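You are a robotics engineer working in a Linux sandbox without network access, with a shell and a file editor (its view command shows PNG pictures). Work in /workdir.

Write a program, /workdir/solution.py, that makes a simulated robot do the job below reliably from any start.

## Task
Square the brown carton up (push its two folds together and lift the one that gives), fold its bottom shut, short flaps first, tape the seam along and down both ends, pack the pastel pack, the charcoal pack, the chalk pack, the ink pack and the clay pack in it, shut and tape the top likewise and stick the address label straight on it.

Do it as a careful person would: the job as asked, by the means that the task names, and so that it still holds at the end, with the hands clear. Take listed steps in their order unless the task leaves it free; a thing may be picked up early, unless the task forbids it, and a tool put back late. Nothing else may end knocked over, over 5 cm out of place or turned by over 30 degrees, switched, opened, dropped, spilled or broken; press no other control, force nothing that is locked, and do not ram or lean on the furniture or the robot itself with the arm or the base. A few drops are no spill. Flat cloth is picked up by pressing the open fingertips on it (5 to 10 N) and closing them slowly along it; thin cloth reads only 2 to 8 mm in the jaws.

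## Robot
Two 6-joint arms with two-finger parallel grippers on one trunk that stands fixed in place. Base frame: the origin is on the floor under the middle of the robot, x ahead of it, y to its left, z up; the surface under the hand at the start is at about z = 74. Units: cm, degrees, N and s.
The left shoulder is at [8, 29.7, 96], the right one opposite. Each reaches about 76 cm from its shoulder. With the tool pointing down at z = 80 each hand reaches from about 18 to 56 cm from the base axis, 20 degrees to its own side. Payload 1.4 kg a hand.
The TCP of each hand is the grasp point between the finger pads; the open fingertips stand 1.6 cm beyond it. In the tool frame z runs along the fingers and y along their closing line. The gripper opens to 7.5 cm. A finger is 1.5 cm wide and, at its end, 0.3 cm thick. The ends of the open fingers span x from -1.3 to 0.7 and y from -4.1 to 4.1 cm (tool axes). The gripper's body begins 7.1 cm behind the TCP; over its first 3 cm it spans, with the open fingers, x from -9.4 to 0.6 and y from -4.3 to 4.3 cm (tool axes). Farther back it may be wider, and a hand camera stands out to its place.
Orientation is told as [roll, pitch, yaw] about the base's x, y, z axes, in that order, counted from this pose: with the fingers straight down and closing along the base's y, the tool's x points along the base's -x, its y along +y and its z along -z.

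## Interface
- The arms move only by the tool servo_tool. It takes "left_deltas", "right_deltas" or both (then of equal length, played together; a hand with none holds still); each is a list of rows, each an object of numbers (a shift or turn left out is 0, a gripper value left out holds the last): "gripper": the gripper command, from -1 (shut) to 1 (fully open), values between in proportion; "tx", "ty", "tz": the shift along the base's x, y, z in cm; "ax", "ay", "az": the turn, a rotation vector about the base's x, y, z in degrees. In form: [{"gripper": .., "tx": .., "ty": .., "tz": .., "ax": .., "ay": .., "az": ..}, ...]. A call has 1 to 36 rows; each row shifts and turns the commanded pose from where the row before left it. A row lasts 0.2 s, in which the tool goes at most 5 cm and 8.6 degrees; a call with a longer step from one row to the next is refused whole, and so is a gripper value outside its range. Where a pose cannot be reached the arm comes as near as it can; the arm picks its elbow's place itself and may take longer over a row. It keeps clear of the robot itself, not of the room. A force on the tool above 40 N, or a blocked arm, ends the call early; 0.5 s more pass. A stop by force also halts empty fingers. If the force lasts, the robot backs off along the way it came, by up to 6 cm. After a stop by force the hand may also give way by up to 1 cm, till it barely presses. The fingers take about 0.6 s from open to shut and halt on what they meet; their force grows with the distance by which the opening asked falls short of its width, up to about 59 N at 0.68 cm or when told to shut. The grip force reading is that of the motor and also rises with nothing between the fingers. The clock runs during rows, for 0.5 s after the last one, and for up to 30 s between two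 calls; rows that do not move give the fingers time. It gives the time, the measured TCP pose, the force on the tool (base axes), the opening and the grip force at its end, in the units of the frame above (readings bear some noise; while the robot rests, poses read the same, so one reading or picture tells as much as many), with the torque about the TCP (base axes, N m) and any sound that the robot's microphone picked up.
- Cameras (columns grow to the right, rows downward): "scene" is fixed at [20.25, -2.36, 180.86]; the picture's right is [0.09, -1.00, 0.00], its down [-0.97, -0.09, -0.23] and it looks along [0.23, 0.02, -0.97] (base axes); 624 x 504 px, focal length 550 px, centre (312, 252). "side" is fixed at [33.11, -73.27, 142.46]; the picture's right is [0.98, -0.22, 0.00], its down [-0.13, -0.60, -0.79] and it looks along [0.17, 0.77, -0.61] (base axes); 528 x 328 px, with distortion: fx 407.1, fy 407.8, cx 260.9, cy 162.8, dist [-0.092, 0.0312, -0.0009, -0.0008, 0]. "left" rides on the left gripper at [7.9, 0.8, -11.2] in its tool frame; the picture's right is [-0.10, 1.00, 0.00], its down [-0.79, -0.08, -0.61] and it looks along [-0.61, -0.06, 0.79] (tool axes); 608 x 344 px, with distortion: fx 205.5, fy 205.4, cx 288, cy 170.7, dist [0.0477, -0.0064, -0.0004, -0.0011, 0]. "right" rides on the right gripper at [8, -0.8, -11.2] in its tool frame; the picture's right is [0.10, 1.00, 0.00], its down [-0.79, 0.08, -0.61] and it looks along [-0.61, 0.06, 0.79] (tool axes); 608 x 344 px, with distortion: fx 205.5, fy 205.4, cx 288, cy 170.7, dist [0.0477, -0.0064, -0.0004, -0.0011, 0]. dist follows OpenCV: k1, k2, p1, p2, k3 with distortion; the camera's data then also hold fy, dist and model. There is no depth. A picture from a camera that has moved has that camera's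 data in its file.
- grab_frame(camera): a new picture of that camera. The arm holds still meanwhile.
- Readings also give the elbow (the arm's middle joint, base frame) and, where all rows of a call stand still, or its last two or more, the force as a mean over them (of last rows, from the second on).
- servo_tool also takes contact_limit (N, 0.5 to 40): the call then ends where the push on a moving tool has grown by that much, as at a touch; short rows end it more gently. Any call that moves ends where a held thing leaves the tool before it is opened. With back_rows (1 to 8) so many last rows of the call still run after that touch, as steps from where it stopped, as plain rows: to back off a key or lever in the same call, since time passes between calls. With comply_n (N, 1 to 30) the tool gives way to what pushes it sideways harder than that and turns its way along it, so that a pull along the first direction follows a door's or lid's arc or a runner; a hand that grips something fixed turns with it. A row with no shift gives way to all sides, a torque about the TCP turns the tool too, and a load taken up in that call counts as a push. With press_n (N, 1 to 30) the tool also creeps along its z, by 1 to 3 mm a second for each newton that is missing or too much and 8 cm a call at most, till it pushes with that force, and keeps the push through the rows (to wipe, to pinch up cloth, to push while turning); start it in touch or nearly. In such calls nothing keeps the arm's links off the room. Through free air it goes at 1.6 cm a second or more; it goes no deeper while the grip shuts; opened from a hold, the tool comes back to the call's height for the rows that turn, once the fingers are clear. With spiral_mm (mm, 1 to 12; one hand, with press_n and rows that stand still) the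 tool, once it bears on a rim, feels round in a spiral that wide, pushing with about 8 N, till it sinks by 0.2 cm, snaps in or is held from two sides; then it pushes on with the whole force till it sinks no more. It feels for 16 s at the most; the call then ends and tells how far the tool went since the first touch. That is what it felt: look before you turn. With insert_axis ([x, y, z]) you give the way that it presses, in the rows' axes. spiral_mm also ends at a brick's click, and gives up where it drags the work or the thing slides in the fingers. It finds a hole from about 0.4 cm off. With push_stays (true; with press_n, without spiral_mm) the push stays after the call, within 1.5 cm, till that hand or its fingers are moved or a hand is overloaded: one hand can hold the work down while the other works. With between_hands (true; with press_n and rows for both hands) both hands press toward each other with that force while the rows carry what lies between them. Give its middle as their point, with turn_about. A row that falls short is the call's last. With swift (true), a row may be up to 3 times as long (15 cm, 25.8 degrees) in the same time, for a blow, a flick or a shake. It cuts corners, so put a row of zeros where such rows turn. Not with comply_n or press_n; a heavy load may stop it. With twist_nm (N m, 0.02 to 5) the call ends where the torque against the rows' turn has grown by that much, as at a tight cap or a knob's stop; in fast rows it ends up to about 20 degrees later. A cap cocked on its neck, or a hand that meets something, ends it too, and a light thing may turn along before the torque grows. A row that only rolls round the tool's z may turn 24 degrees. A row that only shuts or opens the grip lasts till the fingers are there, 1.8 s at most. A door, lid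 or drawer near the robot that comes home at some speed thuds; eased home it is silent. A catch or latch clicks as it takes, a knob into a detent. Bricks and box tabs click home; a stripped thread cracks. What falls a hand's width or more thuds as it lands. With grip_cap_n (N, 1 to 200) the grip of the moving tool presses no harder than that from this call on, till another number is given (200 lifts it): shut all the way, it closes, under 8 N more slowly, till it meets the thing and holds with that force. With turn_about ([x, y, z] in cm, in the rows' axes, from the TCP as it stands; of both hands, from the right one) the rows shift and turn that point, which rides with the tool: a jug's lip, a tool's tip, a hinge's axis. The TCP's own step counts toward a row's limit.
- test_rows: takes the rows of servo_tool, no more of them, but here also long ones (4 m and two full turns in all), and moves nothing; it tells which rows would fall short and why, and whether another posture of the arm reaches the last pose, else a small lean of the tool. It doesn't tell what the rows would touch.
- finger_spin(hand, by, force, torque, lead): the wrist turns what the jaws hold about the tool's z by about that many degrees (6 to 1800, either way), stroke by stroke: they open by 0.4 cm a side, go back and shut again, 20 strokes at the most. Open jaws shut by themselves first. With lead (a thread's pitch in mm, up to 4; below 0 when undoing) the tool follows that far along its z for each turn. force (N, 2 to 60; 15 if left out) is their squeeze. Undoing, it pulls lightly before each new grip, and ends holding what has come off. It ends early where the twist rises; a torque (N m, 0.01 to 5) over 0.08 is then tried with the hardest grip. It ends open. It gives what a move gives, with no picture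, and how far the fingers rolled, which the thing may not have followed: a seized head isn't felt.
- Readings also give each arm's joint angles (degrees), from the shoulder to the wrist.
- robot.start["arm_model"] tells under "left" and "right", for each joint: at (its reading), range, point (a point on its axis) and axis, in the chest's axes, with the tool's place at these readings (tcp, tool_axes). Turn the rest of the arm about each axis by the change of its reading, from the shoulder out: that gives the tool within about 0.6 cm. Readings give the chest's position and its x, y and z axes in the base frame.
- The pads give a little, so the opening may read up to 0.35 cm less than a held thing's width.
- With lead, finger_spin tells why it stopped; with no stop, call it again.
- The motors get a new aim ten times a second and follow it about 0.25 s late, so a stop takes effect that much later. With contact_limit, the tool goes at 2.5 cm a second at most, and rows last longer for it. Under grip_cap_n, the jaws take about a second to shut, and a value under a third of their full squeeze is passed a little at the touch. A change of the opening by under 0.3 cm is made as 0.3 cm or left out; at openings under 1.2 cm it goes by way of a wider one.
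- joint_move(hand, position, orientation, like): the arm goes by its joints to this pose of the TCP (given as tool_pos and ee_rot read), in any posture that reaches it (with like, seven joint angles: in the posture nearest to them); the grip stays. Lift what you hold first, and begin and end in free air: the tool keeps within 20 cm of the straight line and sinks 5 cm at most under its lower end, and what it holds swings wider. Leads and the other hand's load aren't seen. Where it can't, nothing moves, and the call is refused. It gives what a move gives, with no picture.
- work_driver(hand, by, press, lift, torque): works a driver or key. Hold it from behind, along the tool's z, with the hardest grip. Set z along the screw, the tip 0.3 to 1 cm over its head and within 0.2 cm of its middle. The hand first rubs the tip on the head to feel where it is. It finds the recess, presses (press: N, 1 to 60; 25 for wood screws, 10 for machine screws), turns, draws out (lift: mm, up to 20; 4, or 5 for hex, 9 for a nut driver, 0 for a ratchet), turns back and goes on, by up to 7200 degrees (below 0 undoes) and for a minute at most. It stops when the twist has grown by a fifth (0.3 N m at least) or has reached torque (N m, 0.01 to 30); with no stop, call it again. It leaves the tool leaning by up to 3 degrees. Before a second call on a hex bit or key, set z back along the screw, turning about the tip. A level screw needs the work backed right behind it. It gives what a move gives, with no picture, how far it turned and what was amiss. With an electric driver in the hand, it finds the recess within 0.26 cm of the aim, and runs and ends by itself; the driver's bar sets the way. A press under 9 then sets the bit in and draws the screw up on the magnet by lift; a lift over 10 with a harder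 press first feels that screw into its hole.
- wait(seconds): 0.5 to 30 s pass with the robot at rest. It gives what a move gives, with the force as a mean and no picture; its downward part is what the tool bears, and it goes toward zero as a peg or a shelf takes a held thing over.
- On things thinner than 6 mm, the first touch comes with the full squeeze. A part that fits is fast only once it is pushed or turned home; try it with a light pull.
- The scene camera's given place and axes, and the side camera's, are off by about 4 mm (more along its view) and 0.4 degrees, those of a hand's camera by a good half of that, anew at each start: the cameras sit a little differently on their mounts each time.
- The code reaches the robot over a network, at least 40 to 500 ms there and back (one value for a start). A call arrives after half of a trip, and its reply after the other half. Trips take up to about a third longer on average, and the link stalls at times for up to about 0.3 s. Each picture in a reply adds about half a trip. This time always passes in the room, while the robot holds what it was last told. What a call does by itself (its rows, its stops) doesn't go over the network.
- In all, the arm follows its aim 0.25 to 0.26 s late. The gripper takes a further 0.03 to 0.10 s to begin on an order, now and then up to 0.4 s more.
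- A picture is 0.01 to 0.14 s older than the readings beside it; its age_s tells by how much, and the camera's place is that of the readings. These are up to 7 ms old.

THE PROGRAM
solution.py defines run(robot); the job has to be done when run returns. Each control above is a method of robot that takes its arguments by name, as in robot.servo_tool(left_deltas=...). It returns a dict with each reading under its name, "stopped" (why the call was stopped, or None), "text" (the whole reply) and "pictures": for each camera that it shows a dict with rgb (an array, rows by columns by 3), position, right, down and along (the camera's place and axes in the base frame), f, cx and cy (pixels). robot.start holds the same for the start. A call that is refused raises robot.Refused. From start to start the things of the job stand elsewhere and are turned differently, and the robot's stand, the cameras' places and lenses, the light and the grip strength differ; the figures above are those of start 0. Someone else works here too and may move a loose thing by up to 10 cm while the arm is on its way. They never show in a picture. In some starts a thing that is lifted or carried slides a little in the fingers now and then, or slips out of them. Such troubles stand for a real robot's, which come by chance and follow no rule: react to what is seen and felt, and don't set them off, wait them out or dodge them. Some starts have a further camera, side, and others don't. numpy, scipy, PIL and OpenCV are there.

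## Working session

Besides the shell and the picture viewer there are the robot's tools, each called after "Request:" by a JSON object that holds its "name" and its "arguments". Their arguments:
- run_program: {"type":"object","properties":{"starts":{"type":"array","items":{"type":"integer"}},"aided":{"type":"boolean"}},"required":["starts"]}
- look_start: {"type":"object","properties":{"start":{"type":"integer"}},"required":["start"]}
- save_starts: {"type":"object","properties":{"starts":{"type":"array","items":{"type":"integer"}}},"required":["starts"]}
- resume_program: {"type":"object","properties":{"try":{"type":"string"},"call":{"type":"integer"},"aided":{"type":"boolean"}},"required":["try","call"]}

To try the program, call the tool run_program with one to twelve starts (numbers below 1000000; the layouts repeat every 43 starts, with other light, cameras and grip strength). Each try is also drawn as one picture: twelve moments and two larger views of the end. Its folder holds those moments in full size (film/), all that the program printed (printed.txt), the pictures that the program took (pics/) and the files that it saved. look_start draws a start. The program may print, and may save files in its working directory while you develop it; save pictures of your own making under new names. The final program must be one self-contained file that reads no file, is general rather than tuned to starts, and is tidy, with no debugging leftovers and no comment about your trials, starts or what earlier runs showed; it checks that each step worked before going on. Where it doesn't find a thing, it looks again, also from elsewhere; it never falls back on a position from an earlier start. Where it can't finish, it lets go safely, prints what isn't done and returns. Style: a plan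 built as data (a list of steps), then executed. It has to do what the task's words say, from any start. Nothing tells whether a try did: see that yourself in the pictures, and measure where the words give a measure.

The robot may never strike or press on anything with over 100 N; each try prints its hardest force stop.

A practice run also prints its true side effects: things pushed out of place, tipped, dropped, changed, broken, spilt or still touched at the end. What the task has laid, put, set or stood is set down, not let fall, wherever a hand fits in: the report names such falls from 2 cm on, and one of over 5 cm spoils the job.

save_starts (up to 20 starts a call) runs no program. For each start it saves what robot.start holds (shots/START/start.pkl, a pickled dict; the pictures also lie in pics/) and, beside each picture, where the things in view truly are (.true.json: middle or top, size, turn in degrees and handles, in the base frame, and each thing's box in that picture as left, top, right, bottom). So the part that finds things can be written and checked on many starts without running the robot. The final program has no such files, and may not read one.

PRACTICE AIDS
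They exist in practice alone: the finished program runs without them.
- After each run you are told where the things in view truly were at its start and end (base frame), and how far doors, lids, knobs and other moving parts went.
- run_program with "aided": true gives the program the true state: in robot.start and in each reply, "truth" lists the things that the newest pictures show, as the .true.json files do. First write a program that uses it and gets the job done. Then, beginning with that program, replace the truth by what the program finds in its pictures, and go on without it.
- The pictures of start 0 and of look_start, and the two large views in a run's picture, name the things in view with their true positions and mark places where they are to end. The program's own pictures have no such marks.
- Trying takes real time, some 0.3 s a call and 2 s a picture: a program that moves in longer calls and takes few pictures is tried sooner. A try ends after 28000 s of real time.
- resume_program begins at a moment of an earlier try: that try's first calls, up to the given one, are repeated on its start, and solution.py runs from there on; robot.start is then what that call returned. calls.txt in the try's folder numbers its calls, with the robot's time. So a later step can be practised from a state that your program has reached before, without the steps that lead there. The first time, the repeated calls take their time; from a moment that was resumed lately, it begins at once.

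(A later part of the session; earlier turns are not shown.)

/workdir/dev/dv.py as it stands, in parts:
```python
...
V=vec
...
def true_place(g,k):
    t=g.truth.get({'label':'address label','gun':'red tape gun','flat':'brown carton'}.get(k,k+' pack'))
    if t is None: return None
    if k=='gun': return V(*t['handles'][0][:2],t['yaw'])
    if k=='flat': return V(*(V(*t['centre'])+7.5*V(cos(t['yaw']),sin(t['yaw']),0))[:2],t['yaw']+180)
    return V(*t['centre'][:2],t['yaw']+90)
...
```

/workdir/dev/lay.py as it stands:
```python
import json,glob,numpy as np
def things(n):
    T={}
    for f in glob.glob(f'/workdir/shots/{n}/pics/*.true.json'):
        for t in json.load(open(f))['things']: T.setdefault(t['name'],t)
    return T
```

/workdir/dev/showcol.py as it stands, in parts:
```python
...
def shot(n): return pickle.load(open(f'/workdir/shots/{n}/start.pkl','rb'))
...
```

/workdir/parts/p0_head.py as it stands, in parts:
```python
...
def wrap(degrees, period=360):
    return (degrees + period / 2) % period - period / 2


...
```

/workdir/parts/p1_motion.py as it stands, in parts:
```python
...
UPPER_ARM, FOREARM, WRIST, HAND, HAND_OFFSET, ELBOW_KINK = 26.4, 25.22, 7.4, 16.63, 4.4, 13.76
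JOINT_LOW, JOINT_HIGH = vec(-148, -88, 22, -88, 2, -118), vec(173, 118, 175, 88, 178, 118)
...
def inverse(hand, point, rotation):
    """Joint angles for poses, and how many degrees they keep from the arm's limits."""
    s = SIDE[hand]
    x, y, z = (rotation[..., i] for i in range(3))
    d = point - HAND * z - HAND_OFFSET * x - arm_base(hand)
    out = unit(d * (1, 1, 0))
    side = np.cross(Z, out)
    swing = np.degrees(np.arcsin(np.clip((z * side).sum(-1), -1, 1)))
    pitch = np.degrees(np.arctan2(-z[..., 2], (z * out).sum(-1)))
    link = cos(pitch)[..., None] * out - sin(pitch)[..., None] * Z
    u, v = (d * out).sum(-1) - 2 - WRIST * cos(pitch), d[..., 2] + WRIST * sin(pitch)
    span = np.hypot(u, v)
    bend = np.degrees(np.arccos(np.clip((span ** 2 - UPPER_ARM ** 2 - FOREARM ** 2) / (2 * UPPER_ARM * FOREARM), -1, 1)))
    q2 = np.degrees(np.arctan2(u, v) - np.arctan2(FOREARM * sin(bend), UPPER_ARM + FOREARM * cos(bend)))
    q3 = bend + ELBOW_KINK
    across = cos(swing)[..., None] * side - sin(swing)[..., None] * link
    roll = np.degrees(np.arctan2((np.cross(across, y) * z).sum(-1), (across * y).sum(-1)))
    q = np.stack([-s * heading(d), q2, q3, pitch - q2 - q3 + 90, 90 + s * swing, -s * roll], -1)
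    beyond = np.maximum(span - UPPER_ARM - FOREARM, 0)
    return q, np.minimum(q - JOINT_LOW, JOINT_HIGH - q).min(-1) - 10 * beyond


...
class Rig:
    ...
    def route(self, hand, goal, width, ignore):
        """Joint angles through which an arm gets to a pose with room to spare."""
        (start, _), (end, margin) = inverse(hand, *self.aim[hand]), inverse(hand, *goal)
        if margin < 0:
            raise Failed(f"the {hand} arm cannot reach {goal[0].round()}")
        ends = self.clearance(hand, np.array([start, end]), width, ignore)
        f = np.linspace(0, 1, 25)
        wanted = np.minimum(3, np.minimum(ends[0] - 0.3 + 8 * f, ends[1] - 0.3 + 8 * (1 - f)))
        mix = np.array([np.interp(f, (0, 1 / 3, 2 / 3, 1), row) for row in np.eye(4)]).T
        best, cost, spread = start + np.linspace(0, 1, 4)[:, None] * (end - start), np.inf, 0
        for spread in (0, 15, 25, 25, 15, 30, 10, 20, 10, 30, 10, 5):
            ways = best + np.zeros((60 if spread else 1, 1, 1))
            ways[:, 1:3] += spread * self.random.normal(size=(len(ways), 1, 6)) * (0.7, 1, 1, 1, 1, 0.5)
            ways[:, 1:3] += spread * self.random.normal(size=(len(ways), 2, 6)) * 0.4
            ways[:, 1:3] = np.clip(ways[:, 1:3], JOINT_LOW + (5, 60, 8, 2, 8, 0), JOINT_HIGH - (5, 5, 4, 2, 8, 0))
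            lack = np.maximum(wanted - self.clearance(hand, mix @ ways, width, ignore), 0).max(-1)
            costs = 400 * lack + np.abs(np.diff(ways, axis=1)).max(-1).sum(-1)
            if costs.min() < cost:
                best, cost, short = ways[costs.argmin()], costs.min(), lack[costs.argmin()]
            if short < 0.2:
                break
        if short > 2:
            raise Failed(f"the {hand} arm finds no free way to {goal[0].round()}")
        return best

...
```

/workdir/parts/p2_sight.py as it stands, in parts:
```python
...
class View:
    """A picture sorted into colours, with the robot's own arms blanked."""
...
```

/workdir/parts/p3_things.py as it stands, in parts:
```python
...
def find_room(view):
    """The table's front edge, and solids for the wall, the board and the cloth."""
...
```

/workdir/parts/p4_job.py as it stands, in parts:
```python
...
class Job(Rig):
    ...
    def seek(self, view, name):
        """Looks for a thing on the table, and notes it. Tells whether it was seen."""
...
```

```bash
cd /workdir && python3 - <<'E'
p='parts/p1_motion.py'; s=open(p).read()
s=s.replace('''    beyond = np.maximum(span - UPPER_ARM - FOREARM, 0)
    return q, np.minimum(q - JOINT_LOW, JOINT_HIGH - q).min(-1) - 10 * beyond''','''    slack = UPPER_ARM + FOREARM - span
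    return q, np.minimum(np.minimum(q - JOINT_LOW, JOINT_HIGH - q).min(-1), 2.5 * (slack - 0.4))''')
s=s.replace('''"""Joint angles for poses, and how many degrees they keep from the arm's limits."""''','''"""Joint angles for poses, and their margin in degrees; an arm near full stretch has little margin, too."""''')
s=s.replace("JOINT_LOW + (5, 60, 8, 2, 8, 0)","JOINT_LOW + (5, 60, 32, 2, 8, 0)")
open(p,'w').write(s)
E
cd dev && cat > mklay.py <<'E'
from showcol import *
from lay import things
L={}
for n in range(40):
    S=shot(n); g=Job(type('R',(),{'start':S})); g.truth=things(n); v=View(S['pictures']['scene'],g); front,so=find_room(v); P={}; src=''
    for k in ('flat','label','gun',*PACKS):
        p=true_place(g,k)
        for cam in ('scene','side','right','left'):
            if p is not None: break
            w=View(S['pictures'][cam],g); g.front=front; g.solids.update(so); g.places={}
            if g.seek(w,k): p=g.places[k]; src+=' %s:%s'%(k,cam)
        if p is None: src+=' NO '+k
        else: P[k]=p
    P['label'][2]=wrap(P['label'][2],180)
    if 'flat' in P: P['flat'][2]%=180
    L[n]=(front,so,P); print(n,'front %.0f'%front,'flat',P.get('flat',V(0)).round(),'gun',P.get('gun',V(0)).round(),'label',P['label'].round(),src)
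pickle.dump(L,open('layouts.pkl','wb'))
E
python3 mklay.py; grep -h "table" ../runs/025_*/printed.txt | cut -c1-250
```

```text
0 front 28 flat [ 42.  -4. 109.] gun [ 36. -36.  -2.] label [ 72. -23. -29.]  gun:scene
1 front 22 flat [37. -2. 92.] gun [ 31. -28.  -9.] label [ 66. -24.  12.]  gun:scene
2 front 17 flat [36. -0. 94.] gun [ 27. -34.   1.] label [ 61. -26.  11.]  gun:side
3 front 18 flat [ 33.  -2. 112.] gun [ 27. -31.   2.] label [ 61. -21. -33.]  gun:side
4 front 22 flat [40. -2. 90.] gun [ 33. -32.   2.] label [ 64. -21.   0.] 
5 front 18 flat [36. -2. 90.] gun [ 29. -32.   1.] label [ 60. -21.   0.]  gun:scene
6 front 23 flat [ 43.  -2. 100.] gun [ 32. -33.   3.] label [ 64. -20.  -4.]  gun:scene
7 front 23 flat [39. -2. 86.] gun [ 33. -29.   2.] label [ 63. -22.  -2.]  gun:side
8 front 18 flat [31. -3. 78.] gun [ 30. -36.  -1.] label [ 64. -22.  24.]  gun:side
9 front 22 flat [ 35.   2. 103.] gun [ 38. -31. -14.] label [ 74. -19. -25.]  gun:scene
10 front 33 flat [51.  3. 91.] gun [ 43. -27.   2.] label [ 74. -16.   0.]  flat:scene
11 front 23 flat [39. -1. 94.] gun [ 37. -30.  11.] label [ 74. -13.   8.]  gun:side
12 front 34 flat [45. -2. 88.] gun [ 45. -32.  -2.] label [ 77. -23.   6.]  flat:scene gun:scene
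13 front 23 flat [40. -2. 90.] gun [ 33. -31.   3.] label [ 64. -21.   0.]  gun:scene
14 front 22 flat [40. -2. 90.] gun [ 33. -31.   3.] label [ 64. -21.   0.]  gun:side
15 front 23 flat [40. -2. 90.] gun [ 33. -32.   4.] label [ 64. -21.   0.]  gun:side
16 front 33 flat [50. -2. 90.] gun [ 42. -31.   3.] label [ 74. -21.   0.]  gun:scene
17 front 23 flat [ 39.   0. 111.] gun [ 35. -35.   9.] label [ 69. -23. -18.]  gun:scene
18 front 17 flat [35. 11. 68.] gun [ 28. -23.  16.] label [ 68. -10.  21.] 
19 front 23 flat [40. -2. 90.] gun [ 33. -31.   3.] label [ 64. -21.   0.]  gun:side
20 front 32 flat [51.  3. 92.] gun [ 42. -23.  -4.] label [ 75. -21.  -3.]  flat:scene
21 front 22 flat [ 37.   6. 104.] gun [ 36. -23.  -5.] label [ 72. -12.  -1.]  gun:side
22 front 18 flat [36. -2. 90.] gun [ 28. -32.   2.] label [ 60. -21.   0.] 
23 front 24 flat [ 37.   3. 103.] gun [ 36. -24.  -2.] label [ 67. -25.   0.]  gun:scene
24 front 18 flat [37.  8. 99.] gun [ 29. -22.  -1.] label [ 65. -12.  12.]  gun:scene
25 front 23 flat [35. -3. 94.] gun [ 38. -35.  -0.] label [ 75. -20.  10.]  gun:scene
26 front 34 flat [50. -2. 90.] gun [ 42. -30.   3.] label [ 74. -25.   8.] 
27 front 18 flat [35. -2. 93.] gun [ 27. -29.   1.] label [ 60. -24.  13.]  gun:side
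28 front 33 flat [47. -3. 96.] gun [ 45. -34.  13.] label [ 75. -24. -12.]  gun:scene
29 front 22 flat [41. -1. 95.] gun [ 35. -29.  -5.] label [ 67. -20.   4.]  gun:scene
30 front 23 flat [40. -2. 90.] gun [ 33. -32.   2.] label [ 64. -21.   0.] 
31 front 28 flat [44. -3. 91.] gun [ 38. -33.   1.] label [ 70. -26.  -6.]  gun:scene
32 front 23 flat [ 38.  -3. 102.] gun [ 36. -31.  -4.] label [ 68. -18.  -4.] 
33 front 23 flat [46.  2. 93.] gun [ 33. -26.  -7.] label [ 68. -14.  12.] 
34 front 18 flat [39.  2. 90.] gun [ 27. -25.   3.] label [ 59. -16.  11.] 
35 front 18 flat [36. -2. 90.] gun [ 28. -32.   2.] label [ 60. -21.   0.] 
36 front 18 flat [36. -2. 90.] gun [ 28. -32.   3.] label [ 60. -21.   0.]  gun:side
37 front 16 flat [26. -3. 77.] gun [ 23. -32.  -7.] label [ 58. -21.  17.] 
38 front 23 flat [ 40.  -3. 101.] gun [ 32. -30.  -3.] label [ 69. -23.  11.]  gun:scene
39 front 23 flat [ 34.  -4. 100.] gun [ 33. -35.  13.] label [ 68. -22. -10.]  gun:scene
steps 1 h 0.24 table 74.12 74.50  tips 75.03 74.41 gap 35.8 Traceback (most recent call last):
steps 7 h 0.26 table 73.95 74.13  tips 74.15 74.65 gap 36.2  8:2/0.1 10:2/-0.0 12:2/-0.1 14:5/-0.3 16:36/-1.9 
steps 7 h 0.29 table 74.15 73.97  tips 74.57 74.00 gap 36.4  8:2/0.8 10:2/0.7 12:2/0.6 14:2/0.6 16:33/-0.8 
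```

```bash
cd /workdir; ls; ls parts dev; wc -l parts/*.py dev/*.py; cat parts/p0_head.py parts/p1_motion.py
```

```text
dev
mont.py
parts
pics
runs
shots
solution.py
st.py
start0
v
dev:
__pycache__
avg_gun.py
cam.py
chk1.py
colstat.py
dv.py
found.pkl
kin.py
lay.py
layouts.pkl
mklay.py
mock.py
reach_anchor.py
reach_anchor2.py
reach_gun.py
reach_gun2.py
reach_gun3.py
reach_gun4.py
reach_gun5.py
reach_label.py
reach_p6.py
reach_p7.py
reach_pack.py
reach_pinch.py
reach_sq.py
reach_t1.py
reach_v2.py
reach_v2b.py
rig.py
room.py
s_c.py
s_d.py
s_e.py
s_f.py
s_g.py
s_h.py
s_i.py
showcol.py
stage_a.py
stage_a2.py
stage_b.py
stage_b2.py
stage_b3.py
stage_c.py
t_find.py
t_grasp.py
t_mat.py
t_mock1.py
t_park.py
t_room.py
tops.py

parts:
p0_head.py
p1_motion.py
p2_sight.py
p3_things.py
p4_job.py
p7_packs.py
    80 parts/p0_head.py
   235 parts/p1_motion.py
   149 parts/p2_sight.py
   146 parts/p3_things.py
    96 parts/p4_job.py
    98 parts/p7_packs.py
    36 dev/avg_gun.py
    19 dev/cam.py
    10 dev/chk1.py
    30 dev/colstat.py
    67 dev/dv.py
    61 dev/kin.py
     6 dev/lay.py
    17 dev/mklay.py
    24 dev/mock.py
    38 dev/reach_anchor.py
    23 dev/reach_anchor2.py
    27 dev/reach_gun.py
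    13 dev/reach_gun2.py
    20 dev/reach_gun3.py
    18 dev/reach_gun4.py
    19 dev/reach_gun5.py
    11 dev/reach_label.py
    22 dev/reach_p6.py
    18 dev/reach_p7.py
    22 dev/reach_pack.py
    23 dev/reach_pinch.py
    22 dev/reach_sq.py
    21 dev/reach_t1.py
    14 dev/reach_v2.py
    15 dev/reach_v2b.py
   121 dev/rig.py
    29 dev/room.py
    47 dev/s_c.py
    36 dev/s_d.py
    32 dev/s_e.py
    51 dev/s_f.py
    64 dev/s_g.py
     4 dev/s_h.py
    42 dev/s_i.py
    22 dev/showcol.py
    62 dev/stage_a.py
    42 dev/stage_a2.py
    34 dev/stage_b.py
    32 dev/stage_b2.py
    33 dev/stage_b3.py
    19 dev/stage_c.py
    16 dev/t_find.py
    25 dev/t_grasp.py
    10 dev/t_mat.py
     8 dev/t_mock1.py
    16 dev/t_park.py
     7 dev/t_room.py
    13 dev/tops.py
  2165 total
"""Squares up, tapes, packs, shuts and labels the brown carton.

Lengths are in cm, angles in degrees and forces in N, in the robot's base frame.
A pose is a pair (point, rotation matrix).
"""
import cv2
import numpy as np
from scipy.optimize import least_squares, minimize
from scipy.spatial.transform import Rotation

X, Y, Z = np.eye(3)
DOWN = np.diag([-1.0, 1.0, -1.0])
SIDE = {"left": 1, "right": -1}
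TABLE = 74.0


class Failed(Exception):
    """A step did not work."""


def vec(*values):
    return np.array(values, float)


def norm(v):
    return np.linalg.norm(v, axis=-1)


def unit(v):
    return v / norm(v)[..., None]


def sin(degrees):
    return np.sin(np.radians(degrees))


def cos(degrees):
    return np.cos(np.radians(degrees))


def heading(v):
    return np.degrees(np.arctan2(v[..., 1], v[..., 0]))


def wrap(degrees, period=360):
    return (degrees + period / 2) % period - period / 2


def turn(axis, degrees):
    return Rotation.from_rotvec(np.multiply.outer(np.radians(degrees), unit(axis))).as_matrix()


def turn_between(a, b):
    return Rotation.from_matrix(b @ a.T).as_rotvec(degrees=True)


def frame(z, x):
    """The rotation whose z axis is z and whose x axis is nearest to x."""
    z = unit(z)
    y = unit(np.cross(z, x))
    return np.stack([np.cross(y, z), y, z], -1)


def at_height(point, z):
    return vec(point[0], point[1], z)


def shifted(pose, by):
    return pose[0] + by, pose[1]


def backed(pose, by):
    """The pose drawn back along its fingers."""
    return pose[0] - by * pose[1][:, 2], pose[1]


def placing(spot, point, rotation):
    """The pose that puts a spot given in tool axes on a point."""
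    return point - rotation @ spot, rotation


# ---------------------------------------------------------------- the arms

UPPER_ARM, FOREARM, WRIST, HAND, HAND_OFFSET, ELBOW_KINK = 26.4, 25.22, 7.4, 16.63, 4.4, 13.76
JOINT_LOW, JOINT_HIGH = vec(-148, -88, 22, -88, 2, -118), vec(173, 118, 175, 88, 178, 118)
JOINT_STIFFNESS = vec(80, 80, 80, 10, 10, 10) * 100
OPEN = 7.5


def arm_base(hand):
    return vec(6, 30 * SIDE[hand], 96)


def forward(hand, q):
    """Tool point, tool axes and the chain shoulder, elbow, wrist, hand for joint angles (..., 6)."""
    s = SIDE[hand]
    q1, q2, q3, q4, q5, q6 = (q[..., i, None] for i in range(6))
    out = cos(q1) * X - s * sin(q1) * Y
    side = np.cross(Z, out)
    shoulder = arm_base(hand) + 2 * out
    elbow = shoulder + UPPER_ARM * (sin(q2) * out + cos(q2) * Z)
    wrist = elbow + FOREARM * (sin(q2 + q3 - ELBOW_KINK) * out + cos(q2 + q3 - ELBOW_KINK) * Z)
    link = sin(q2 + q3 + q4) * out + cos(q2 + q3 + q4) * Z
    root = wrist + WRIST * link
    z = sin(q5) * link - s * cos(q5) * side
    across = sin(q5) * side + s * cos(q5) * link
    y = cos(q6) * across - s * sin(q6) * np.cross(z, across)
    x = np.cross(y, z)
    return root + HAND * z + HAND_OFFSET * x, np.stack([x, y, z], -1), (shoulder, elbow, wrist, root)


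def inverse(hand, point, rotation):
    """Joint angles for poses, and their margin in degrees; an arm near full stretch has little margin, too."""
    s = SIDE[hand]
    x, y, z = (rotation[..., i] for i in range(3))
    d = point - HAND * z - HAND_OFFSET * x - arm_base(hand)
    out = unit(d * (1, 1, 0))
    side = np.cross(Z, out)
    swing = np.degrees(np.arcsin(np.clip((z * side).sum(-1), -1, 1)))
    pitch = np.degrees(np.arctan2(-z[..., 2], (z * out).sum(-1)))
    link = cos(pitch)[..., None] * out - sin(pitch)[..., None] * Z
    u, v = (d * out).sum(-1) - 2 - WRIST * cos(pitch), d[..., 2] + WRIST * sin(pitch)
    span = np.hypot(u, v)
    bend = np.degrees(np.arccos(np.clip((span ** 2 - UPPER_ARM ** 2 - FOREARM ** 2) / (2 * UPPER_ARM * FOREARM), -1, 1)))
    q2 = np.degrees(np.arctan2(u, v) - np.arctan2(FOREARM * sin(bend), UPPER_ARM + FOREARM * cos(bend)))
    q3 = bend + ELBOW_KINK
    across = cos(swing)[..., None] * side - sin(swing)[..., None] * link
    roll = np.degrees(np.arctan2((np.cross(across, y) * z).sum(-1), (across * y).sum(-1)))
    q = np.stack([-s * heading(d), q2, q3, pitch - q2 - q3 + 90, 90 + s * swing, -s * roll], -1)
    slack = UPPER_ARM + FOREARM - span
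    return q, np.minimum(np.minimum(q - JOINT_LOW, JOINT_HIGH - q).min(-1), 2.5 * (slack - 0.4))


def pushing(hand, pose, spot, force):
    """The aim with which the soft joints bring a spot of the tool to bear with this force at this pose."""
    q = inverse(hand, *pose)[0]
    point, rotation, _ = forward(hand, q + np.vstack([np.zeros(6), 0.01 * np.eye(6)]))
    spots = point + rotation @ spot
    torque = (spots[1:] - spots[0]) @ force / np.radians(0.01)
    return forward(hand, np.clip(q + np.degrees(torque / JOINT_STIFFNESS), JOINT_LOW + 1, JOINT_HIGH - 1))[:2]


def hand_balls(width):
    """Balls (x, y, z, radius) in tool axes that fill the gripper and its camera."""
    finger = [(-0.3, 0.2, 1.0, 0.6), (-0.6, 0.3, -0.8, 1.0), (-2.2, 0.3, -1.0, 0.7), (-0.8, 0.7, -3.2, 1.3),
              (-3.8, 0.5, -3.4, 1.2), (-1.0, 0.9, -5.8, 1.5), (-4.0, 0.8, -5.8, 1.5), (-6.6, 0.6, -6.0, 1.3)]
    balls = [(x, s * (y + width / 2), z, r) for x, y, z, r in finger for s in (-1, 1)]
    balls += [(x, y, -8.8, 1.8) for x in (-1.2, -4.4, -7.6) for y in (-3, 0, 3)]
    balls += [(-4.4, 0, -12.5, 3.3), (1.5, 0, -12, 1.0), (4.5, 0, -12, 1.0), (8.5, 0, -12.2, 2.0)]
    return np.array(balls)


def arm_balls(hand, q, balls):
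    """Centres (..., n, 3) and radii (n) of the balls of a whole arm."""
    point, rotation, (shoulder, elbow, wrist, root) = forward(hand, q)
    motor = root + 5.2 * np.cross(unit(root - wrist), unit(np.cross(Z, wrist - arm_base(hand))))
    links = [elbow + f * (wrist - elbow) for f in (0, 0.25, 0.5, 0.75, 1)] + [root, motor, (shoulder + elbow) / 2]
    tool = point[..., None, :] + balls[:, :3] @ np.swapaxes(rotation, -1, -2)
    return np.concatenate([np.stack(links, -2), tool], -2), np.r_[5, 4, 3.6, 3.6, 4, 4, 3.4, 4.5, balls[:, 3]]


def block(centre, half, rotation=np.eye(3)):
    return vec(*centre), rotation, vec(*half)


def block_distance(solid, points):
    centre, rotation, half = solid
    d = np.abs((points - centre) @ rotation) - half
    return norm(np.maximum(d, 0)) + np.minimum(d.max(-1), 0)


def between(a, b, count):
    spin = turn_between(a[1], b[1])
    return [(a[0] + f * (b[0] - a[0]), Rotation.from_rotvec(f * spin, degrees=True).as_matrix() @ a[1])
            for f in np.arange(1, count + 1) / count]


class Rig:
    """Moves the arms, and knows what they must keep clear of."""

    def __init__(self, robot):
        self.robot, self.reading = robot, robot.start
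        self.aim = {hand: self.pose(hand) for hand in SIDE}
        self.load = {hand: np.zeros((0, 4)) for hand in SIDE}
        self.solids = {"table": block((80, 0, TABLE - 5), (70, 120, 5)), "mount": block((-5, 0, 86), (20, 45, 3)),
                       "mast": block((-4, 0, 130), (3, 3, 45))}
        self.random = np.random.default_rng(0)

    def pose(self, hand):
        rotation = Rotation.from_euler("xyz", self.reading[hand + "_ee_rot"], degrees=True).as_matrix()
        return vec(*self.reading[hand + "_tool_pos"]), rotation @ DOWN

    def spot(self, hand, spot):
        point, rotation = self.pose(hand)
        return point + rotation @ spot

    def width(self, hand):
        return self.reading[hand + "_width"]

    def force(self, hand):
        return vec(*self.reading[hand + "_force"])

    def call(self, control, **arguments):
        reply = getattr(self.robot, control)(**arguments)
        if "left_tool_pos" in reply:
            self.reading = reply
        return reply

    def wait(self, seconds):
        self.call("wait", seconds=seconds)

    def play(self, paths, widths=None, hold=0, **options):
        """Runs the hands through lists of poses, a row each. Tells why they stopped, if they did."""
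        count = max(len(path) for path in paths.values()) + hold
        paths = {hand: path + path[-1:] * (count - len(path)) for hand, path in paths.items()}
        for first in range(0, count, 36):
            deltas = {}
            for hand, path in paths.items():
                rows = deltas[hand + "_deltas"] = []
                for pose in path[first:first + 36]:
                    step = np.r_[pose[0] - self.aim[hand][0], turn_between(self.aim[hand][1], pose[1])]
                    rows.append(dict(zip(("tx", "ty", "tz", "ax", "ay", "az"), step.round(4).tolist())))
                    self.aim[hand] = pose
                if first == 0 and hand in (widths or {}):
                    rows[0]["gripper"] = float(np.clip(2 * widths[hand] / OPEN - 1, -1, 1))
            reply = self.call("servo_tool", **deltas, **options)
            stop = reply["stopped"] or ("out of reach" if "out of reach" in reply["text"] else None)
            if stop:
                self.aim.update({hand: self.pose(hand) for hand in paths})
                return stop
        return None

    def follow(self, ways, speed=3.0, spin=7.0, **options):
        """Moves the hands together on straight lines through lists of poses."""
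        paths = {hand: [self.aim[hand]] for hand in ways}
        for goals in zip(*ways.values()):
            count = 1
            for hand, goal in zip(ways, goals):
                last = paths[hand][-1]
                joints = np.abs(inverse(hand, *goal)[0] - inverse(hand, *last)[0]).max()
                count = max(count, norm(goal[0] - last[0]) / speed, norm(turn_between(last[1], goal[1])) / spin, joints / 9)
            for hand, goal in zip(ways, goals):
                paths[hand] += between(paths[hand][-1], goal, int(np.ceil(count - 1e-6)))
        return self.play({hand: path[1:] for hand, path in paths.items()}, **options)

    def line(self, hand, *poses, width=None, **options):
        return self.follow({hand: poses}, widths=None if width is None else {hand: width}, **options)

    def shift(self, hand, by, **options):
        return self.line(hand, shifted(self.aim[hand], by), **options)

    def grip(self, hand, width, **options):
        return self.line(hand, self.aim[hand], width=width, hold=3, **options)

    def settle(self, hand, point, within=0.2, tries=2):
        """Takes out what friction and load leave between the tool and a point."""
        for _ in range(tries):
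            error = point - self.pose(hand)[0]
            if norm(error) > within:
                self.shift(hand, error, hold=1)

    def clearance(self, hand, q, width=None, ignore=(), other=True):
        """The least gap between an arm, with its load, and the solids and the other arm."""
        balls = np.vstack([hand_balls(self.width(hand) if width is None else width), self.load[hand]])
        centres, radii = arm_balls(hand, q, balls)
        gaps = [(block_distance(solid, centres) - radii).min(-1) for name, solid in self.solids.items()
                if not name.startswith(ignore)]
        if other:
            far = "right" if hand == "left" else "left"
            balls = np.vstack([hand_balls(self.width(far)), self.load[far]])
            others, sizes = arm_balls(far, inverse(far, *self.pose(far))[0], balls)
            squares = (centres ** 2).sum(-1)[..., None] + (others ** 2).sum(-1) - 2 * centres @ others.T
            gaps.append((np.sqrt(np.maximum(squares, 0)) - radii[:, None] - sizes).min((-1, -2)) - 1)
        return np.min(gaps, 0)

    def route(self, hand, goal, width, ignore):
        """Joint angles through which an arm gets to a pose with room to spare."""
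        (start, _), (end, margin) = inverse(hand, *self.aim[hand]), inverse(hand, *goal)
        if margin < 0:
            raise Failed(f"the {hand} arm cannot reach {goal[0].round()}")
        ends = self.clearance(hand, np.array([start, end]), width, ignore)
        f = np.linspace(0, 1, 25)
        wanted = np.minimum(3, np.minimum(ends[0] - 0.3 + 8 * f, ends[1] - 0.3 + 8 * (1 - f)))
        mix = np.array([np.interp(f, (0, 1 / 3, 2 / 3, 1), row) for row in np.eye(4)]).T
        best, cost, spread = start + np.linspace(0, 1, 4)[:, None] * (end - start), np.inf, 0
        for spread in (0, 15, 25, 25, 15, 30, 10, 20, 10, 30, 10, 5):
            ways = best + np.zeros((60 if spread else 1, 1, 1))
            ways[:, 1:3] += spread * self.random.normal(size=(len(ways), 1, 6)) * (0.7, 1, 1, 1, 1, 0.5)
            ways[:, 1:3] += spread * self.random.normal(size=(len(ways), 2, 6)) * 0.4
            ways[:, 1:3] = np.clip(ways[:, 1:3], JOINT_LOW + (5, 60, 32, 2, 8, 0), JOINT_HIGH - (5, 5, 4, 2, 8, 0))
            lack = np.maximum(wanted - self.clearance(hand, mix @ ways, width, ignore), 0).max(-1)
            costs = 400 * lack + np.abs(np.diff(ways, axis=1)).max(-1).sum(-1)
            if costs.min() < cost:
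                best, cost, short = ways[costs.argmin()], costs.min(), lack[costs.argmin()]
            if short < 0.2:
                break
        if short > 2:
            raise Failed(f"the {hand} arm finds no free way to {goal[0].round()}")
        return best

    def travel(self, hand, goal, width=None, ignore=(), speed=4.6, spin=8.0, hold=0):
        """Moves a hand through free air, round what is in the way."""
        way = self.route(hand, goal, None if width is None else max(width, self.width(hand)), ignore)
        f = np.linspace(0, 3, 241)
        q = np.array([np.interp(f, range(4), joint) for joint in way.T]).T
        points, rotations, _ = forward(hand, q)
        spins = Rotation.from_matrix(rotations[1:] @ np.swapaxes(rotations[:-1], 1, 2)).magnitude()
        rows = np.max([norm(np.diff(points, axis=0)) / speed, np.degrees(spins) / spin, np.abs(np.diff(q, axis=0)).max(1) / 10], 0)
        rows = np.r_[0, np.cumsum(rows * np.interp(f[1:], (0, 0.3, 2.6, 3), (1.6, 1, 1, 1.8)) + 1e-6)]
        marks = np.interp(np.linspace(0, rows[-1], int(rows[-1]) + 2)[1:], rows, f)
        points, rotations, _ = forward(hand, np.array([np.interp(marks, range(4), joint) for joint in way.T]).T)
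        stop = self.play({hand: list(zip(points, rotations))}, None if width is None else {hand: width}, hold)
        if stop:
            raise Failed(f"the {hand} arm was stopped on its way: {stop}")
```

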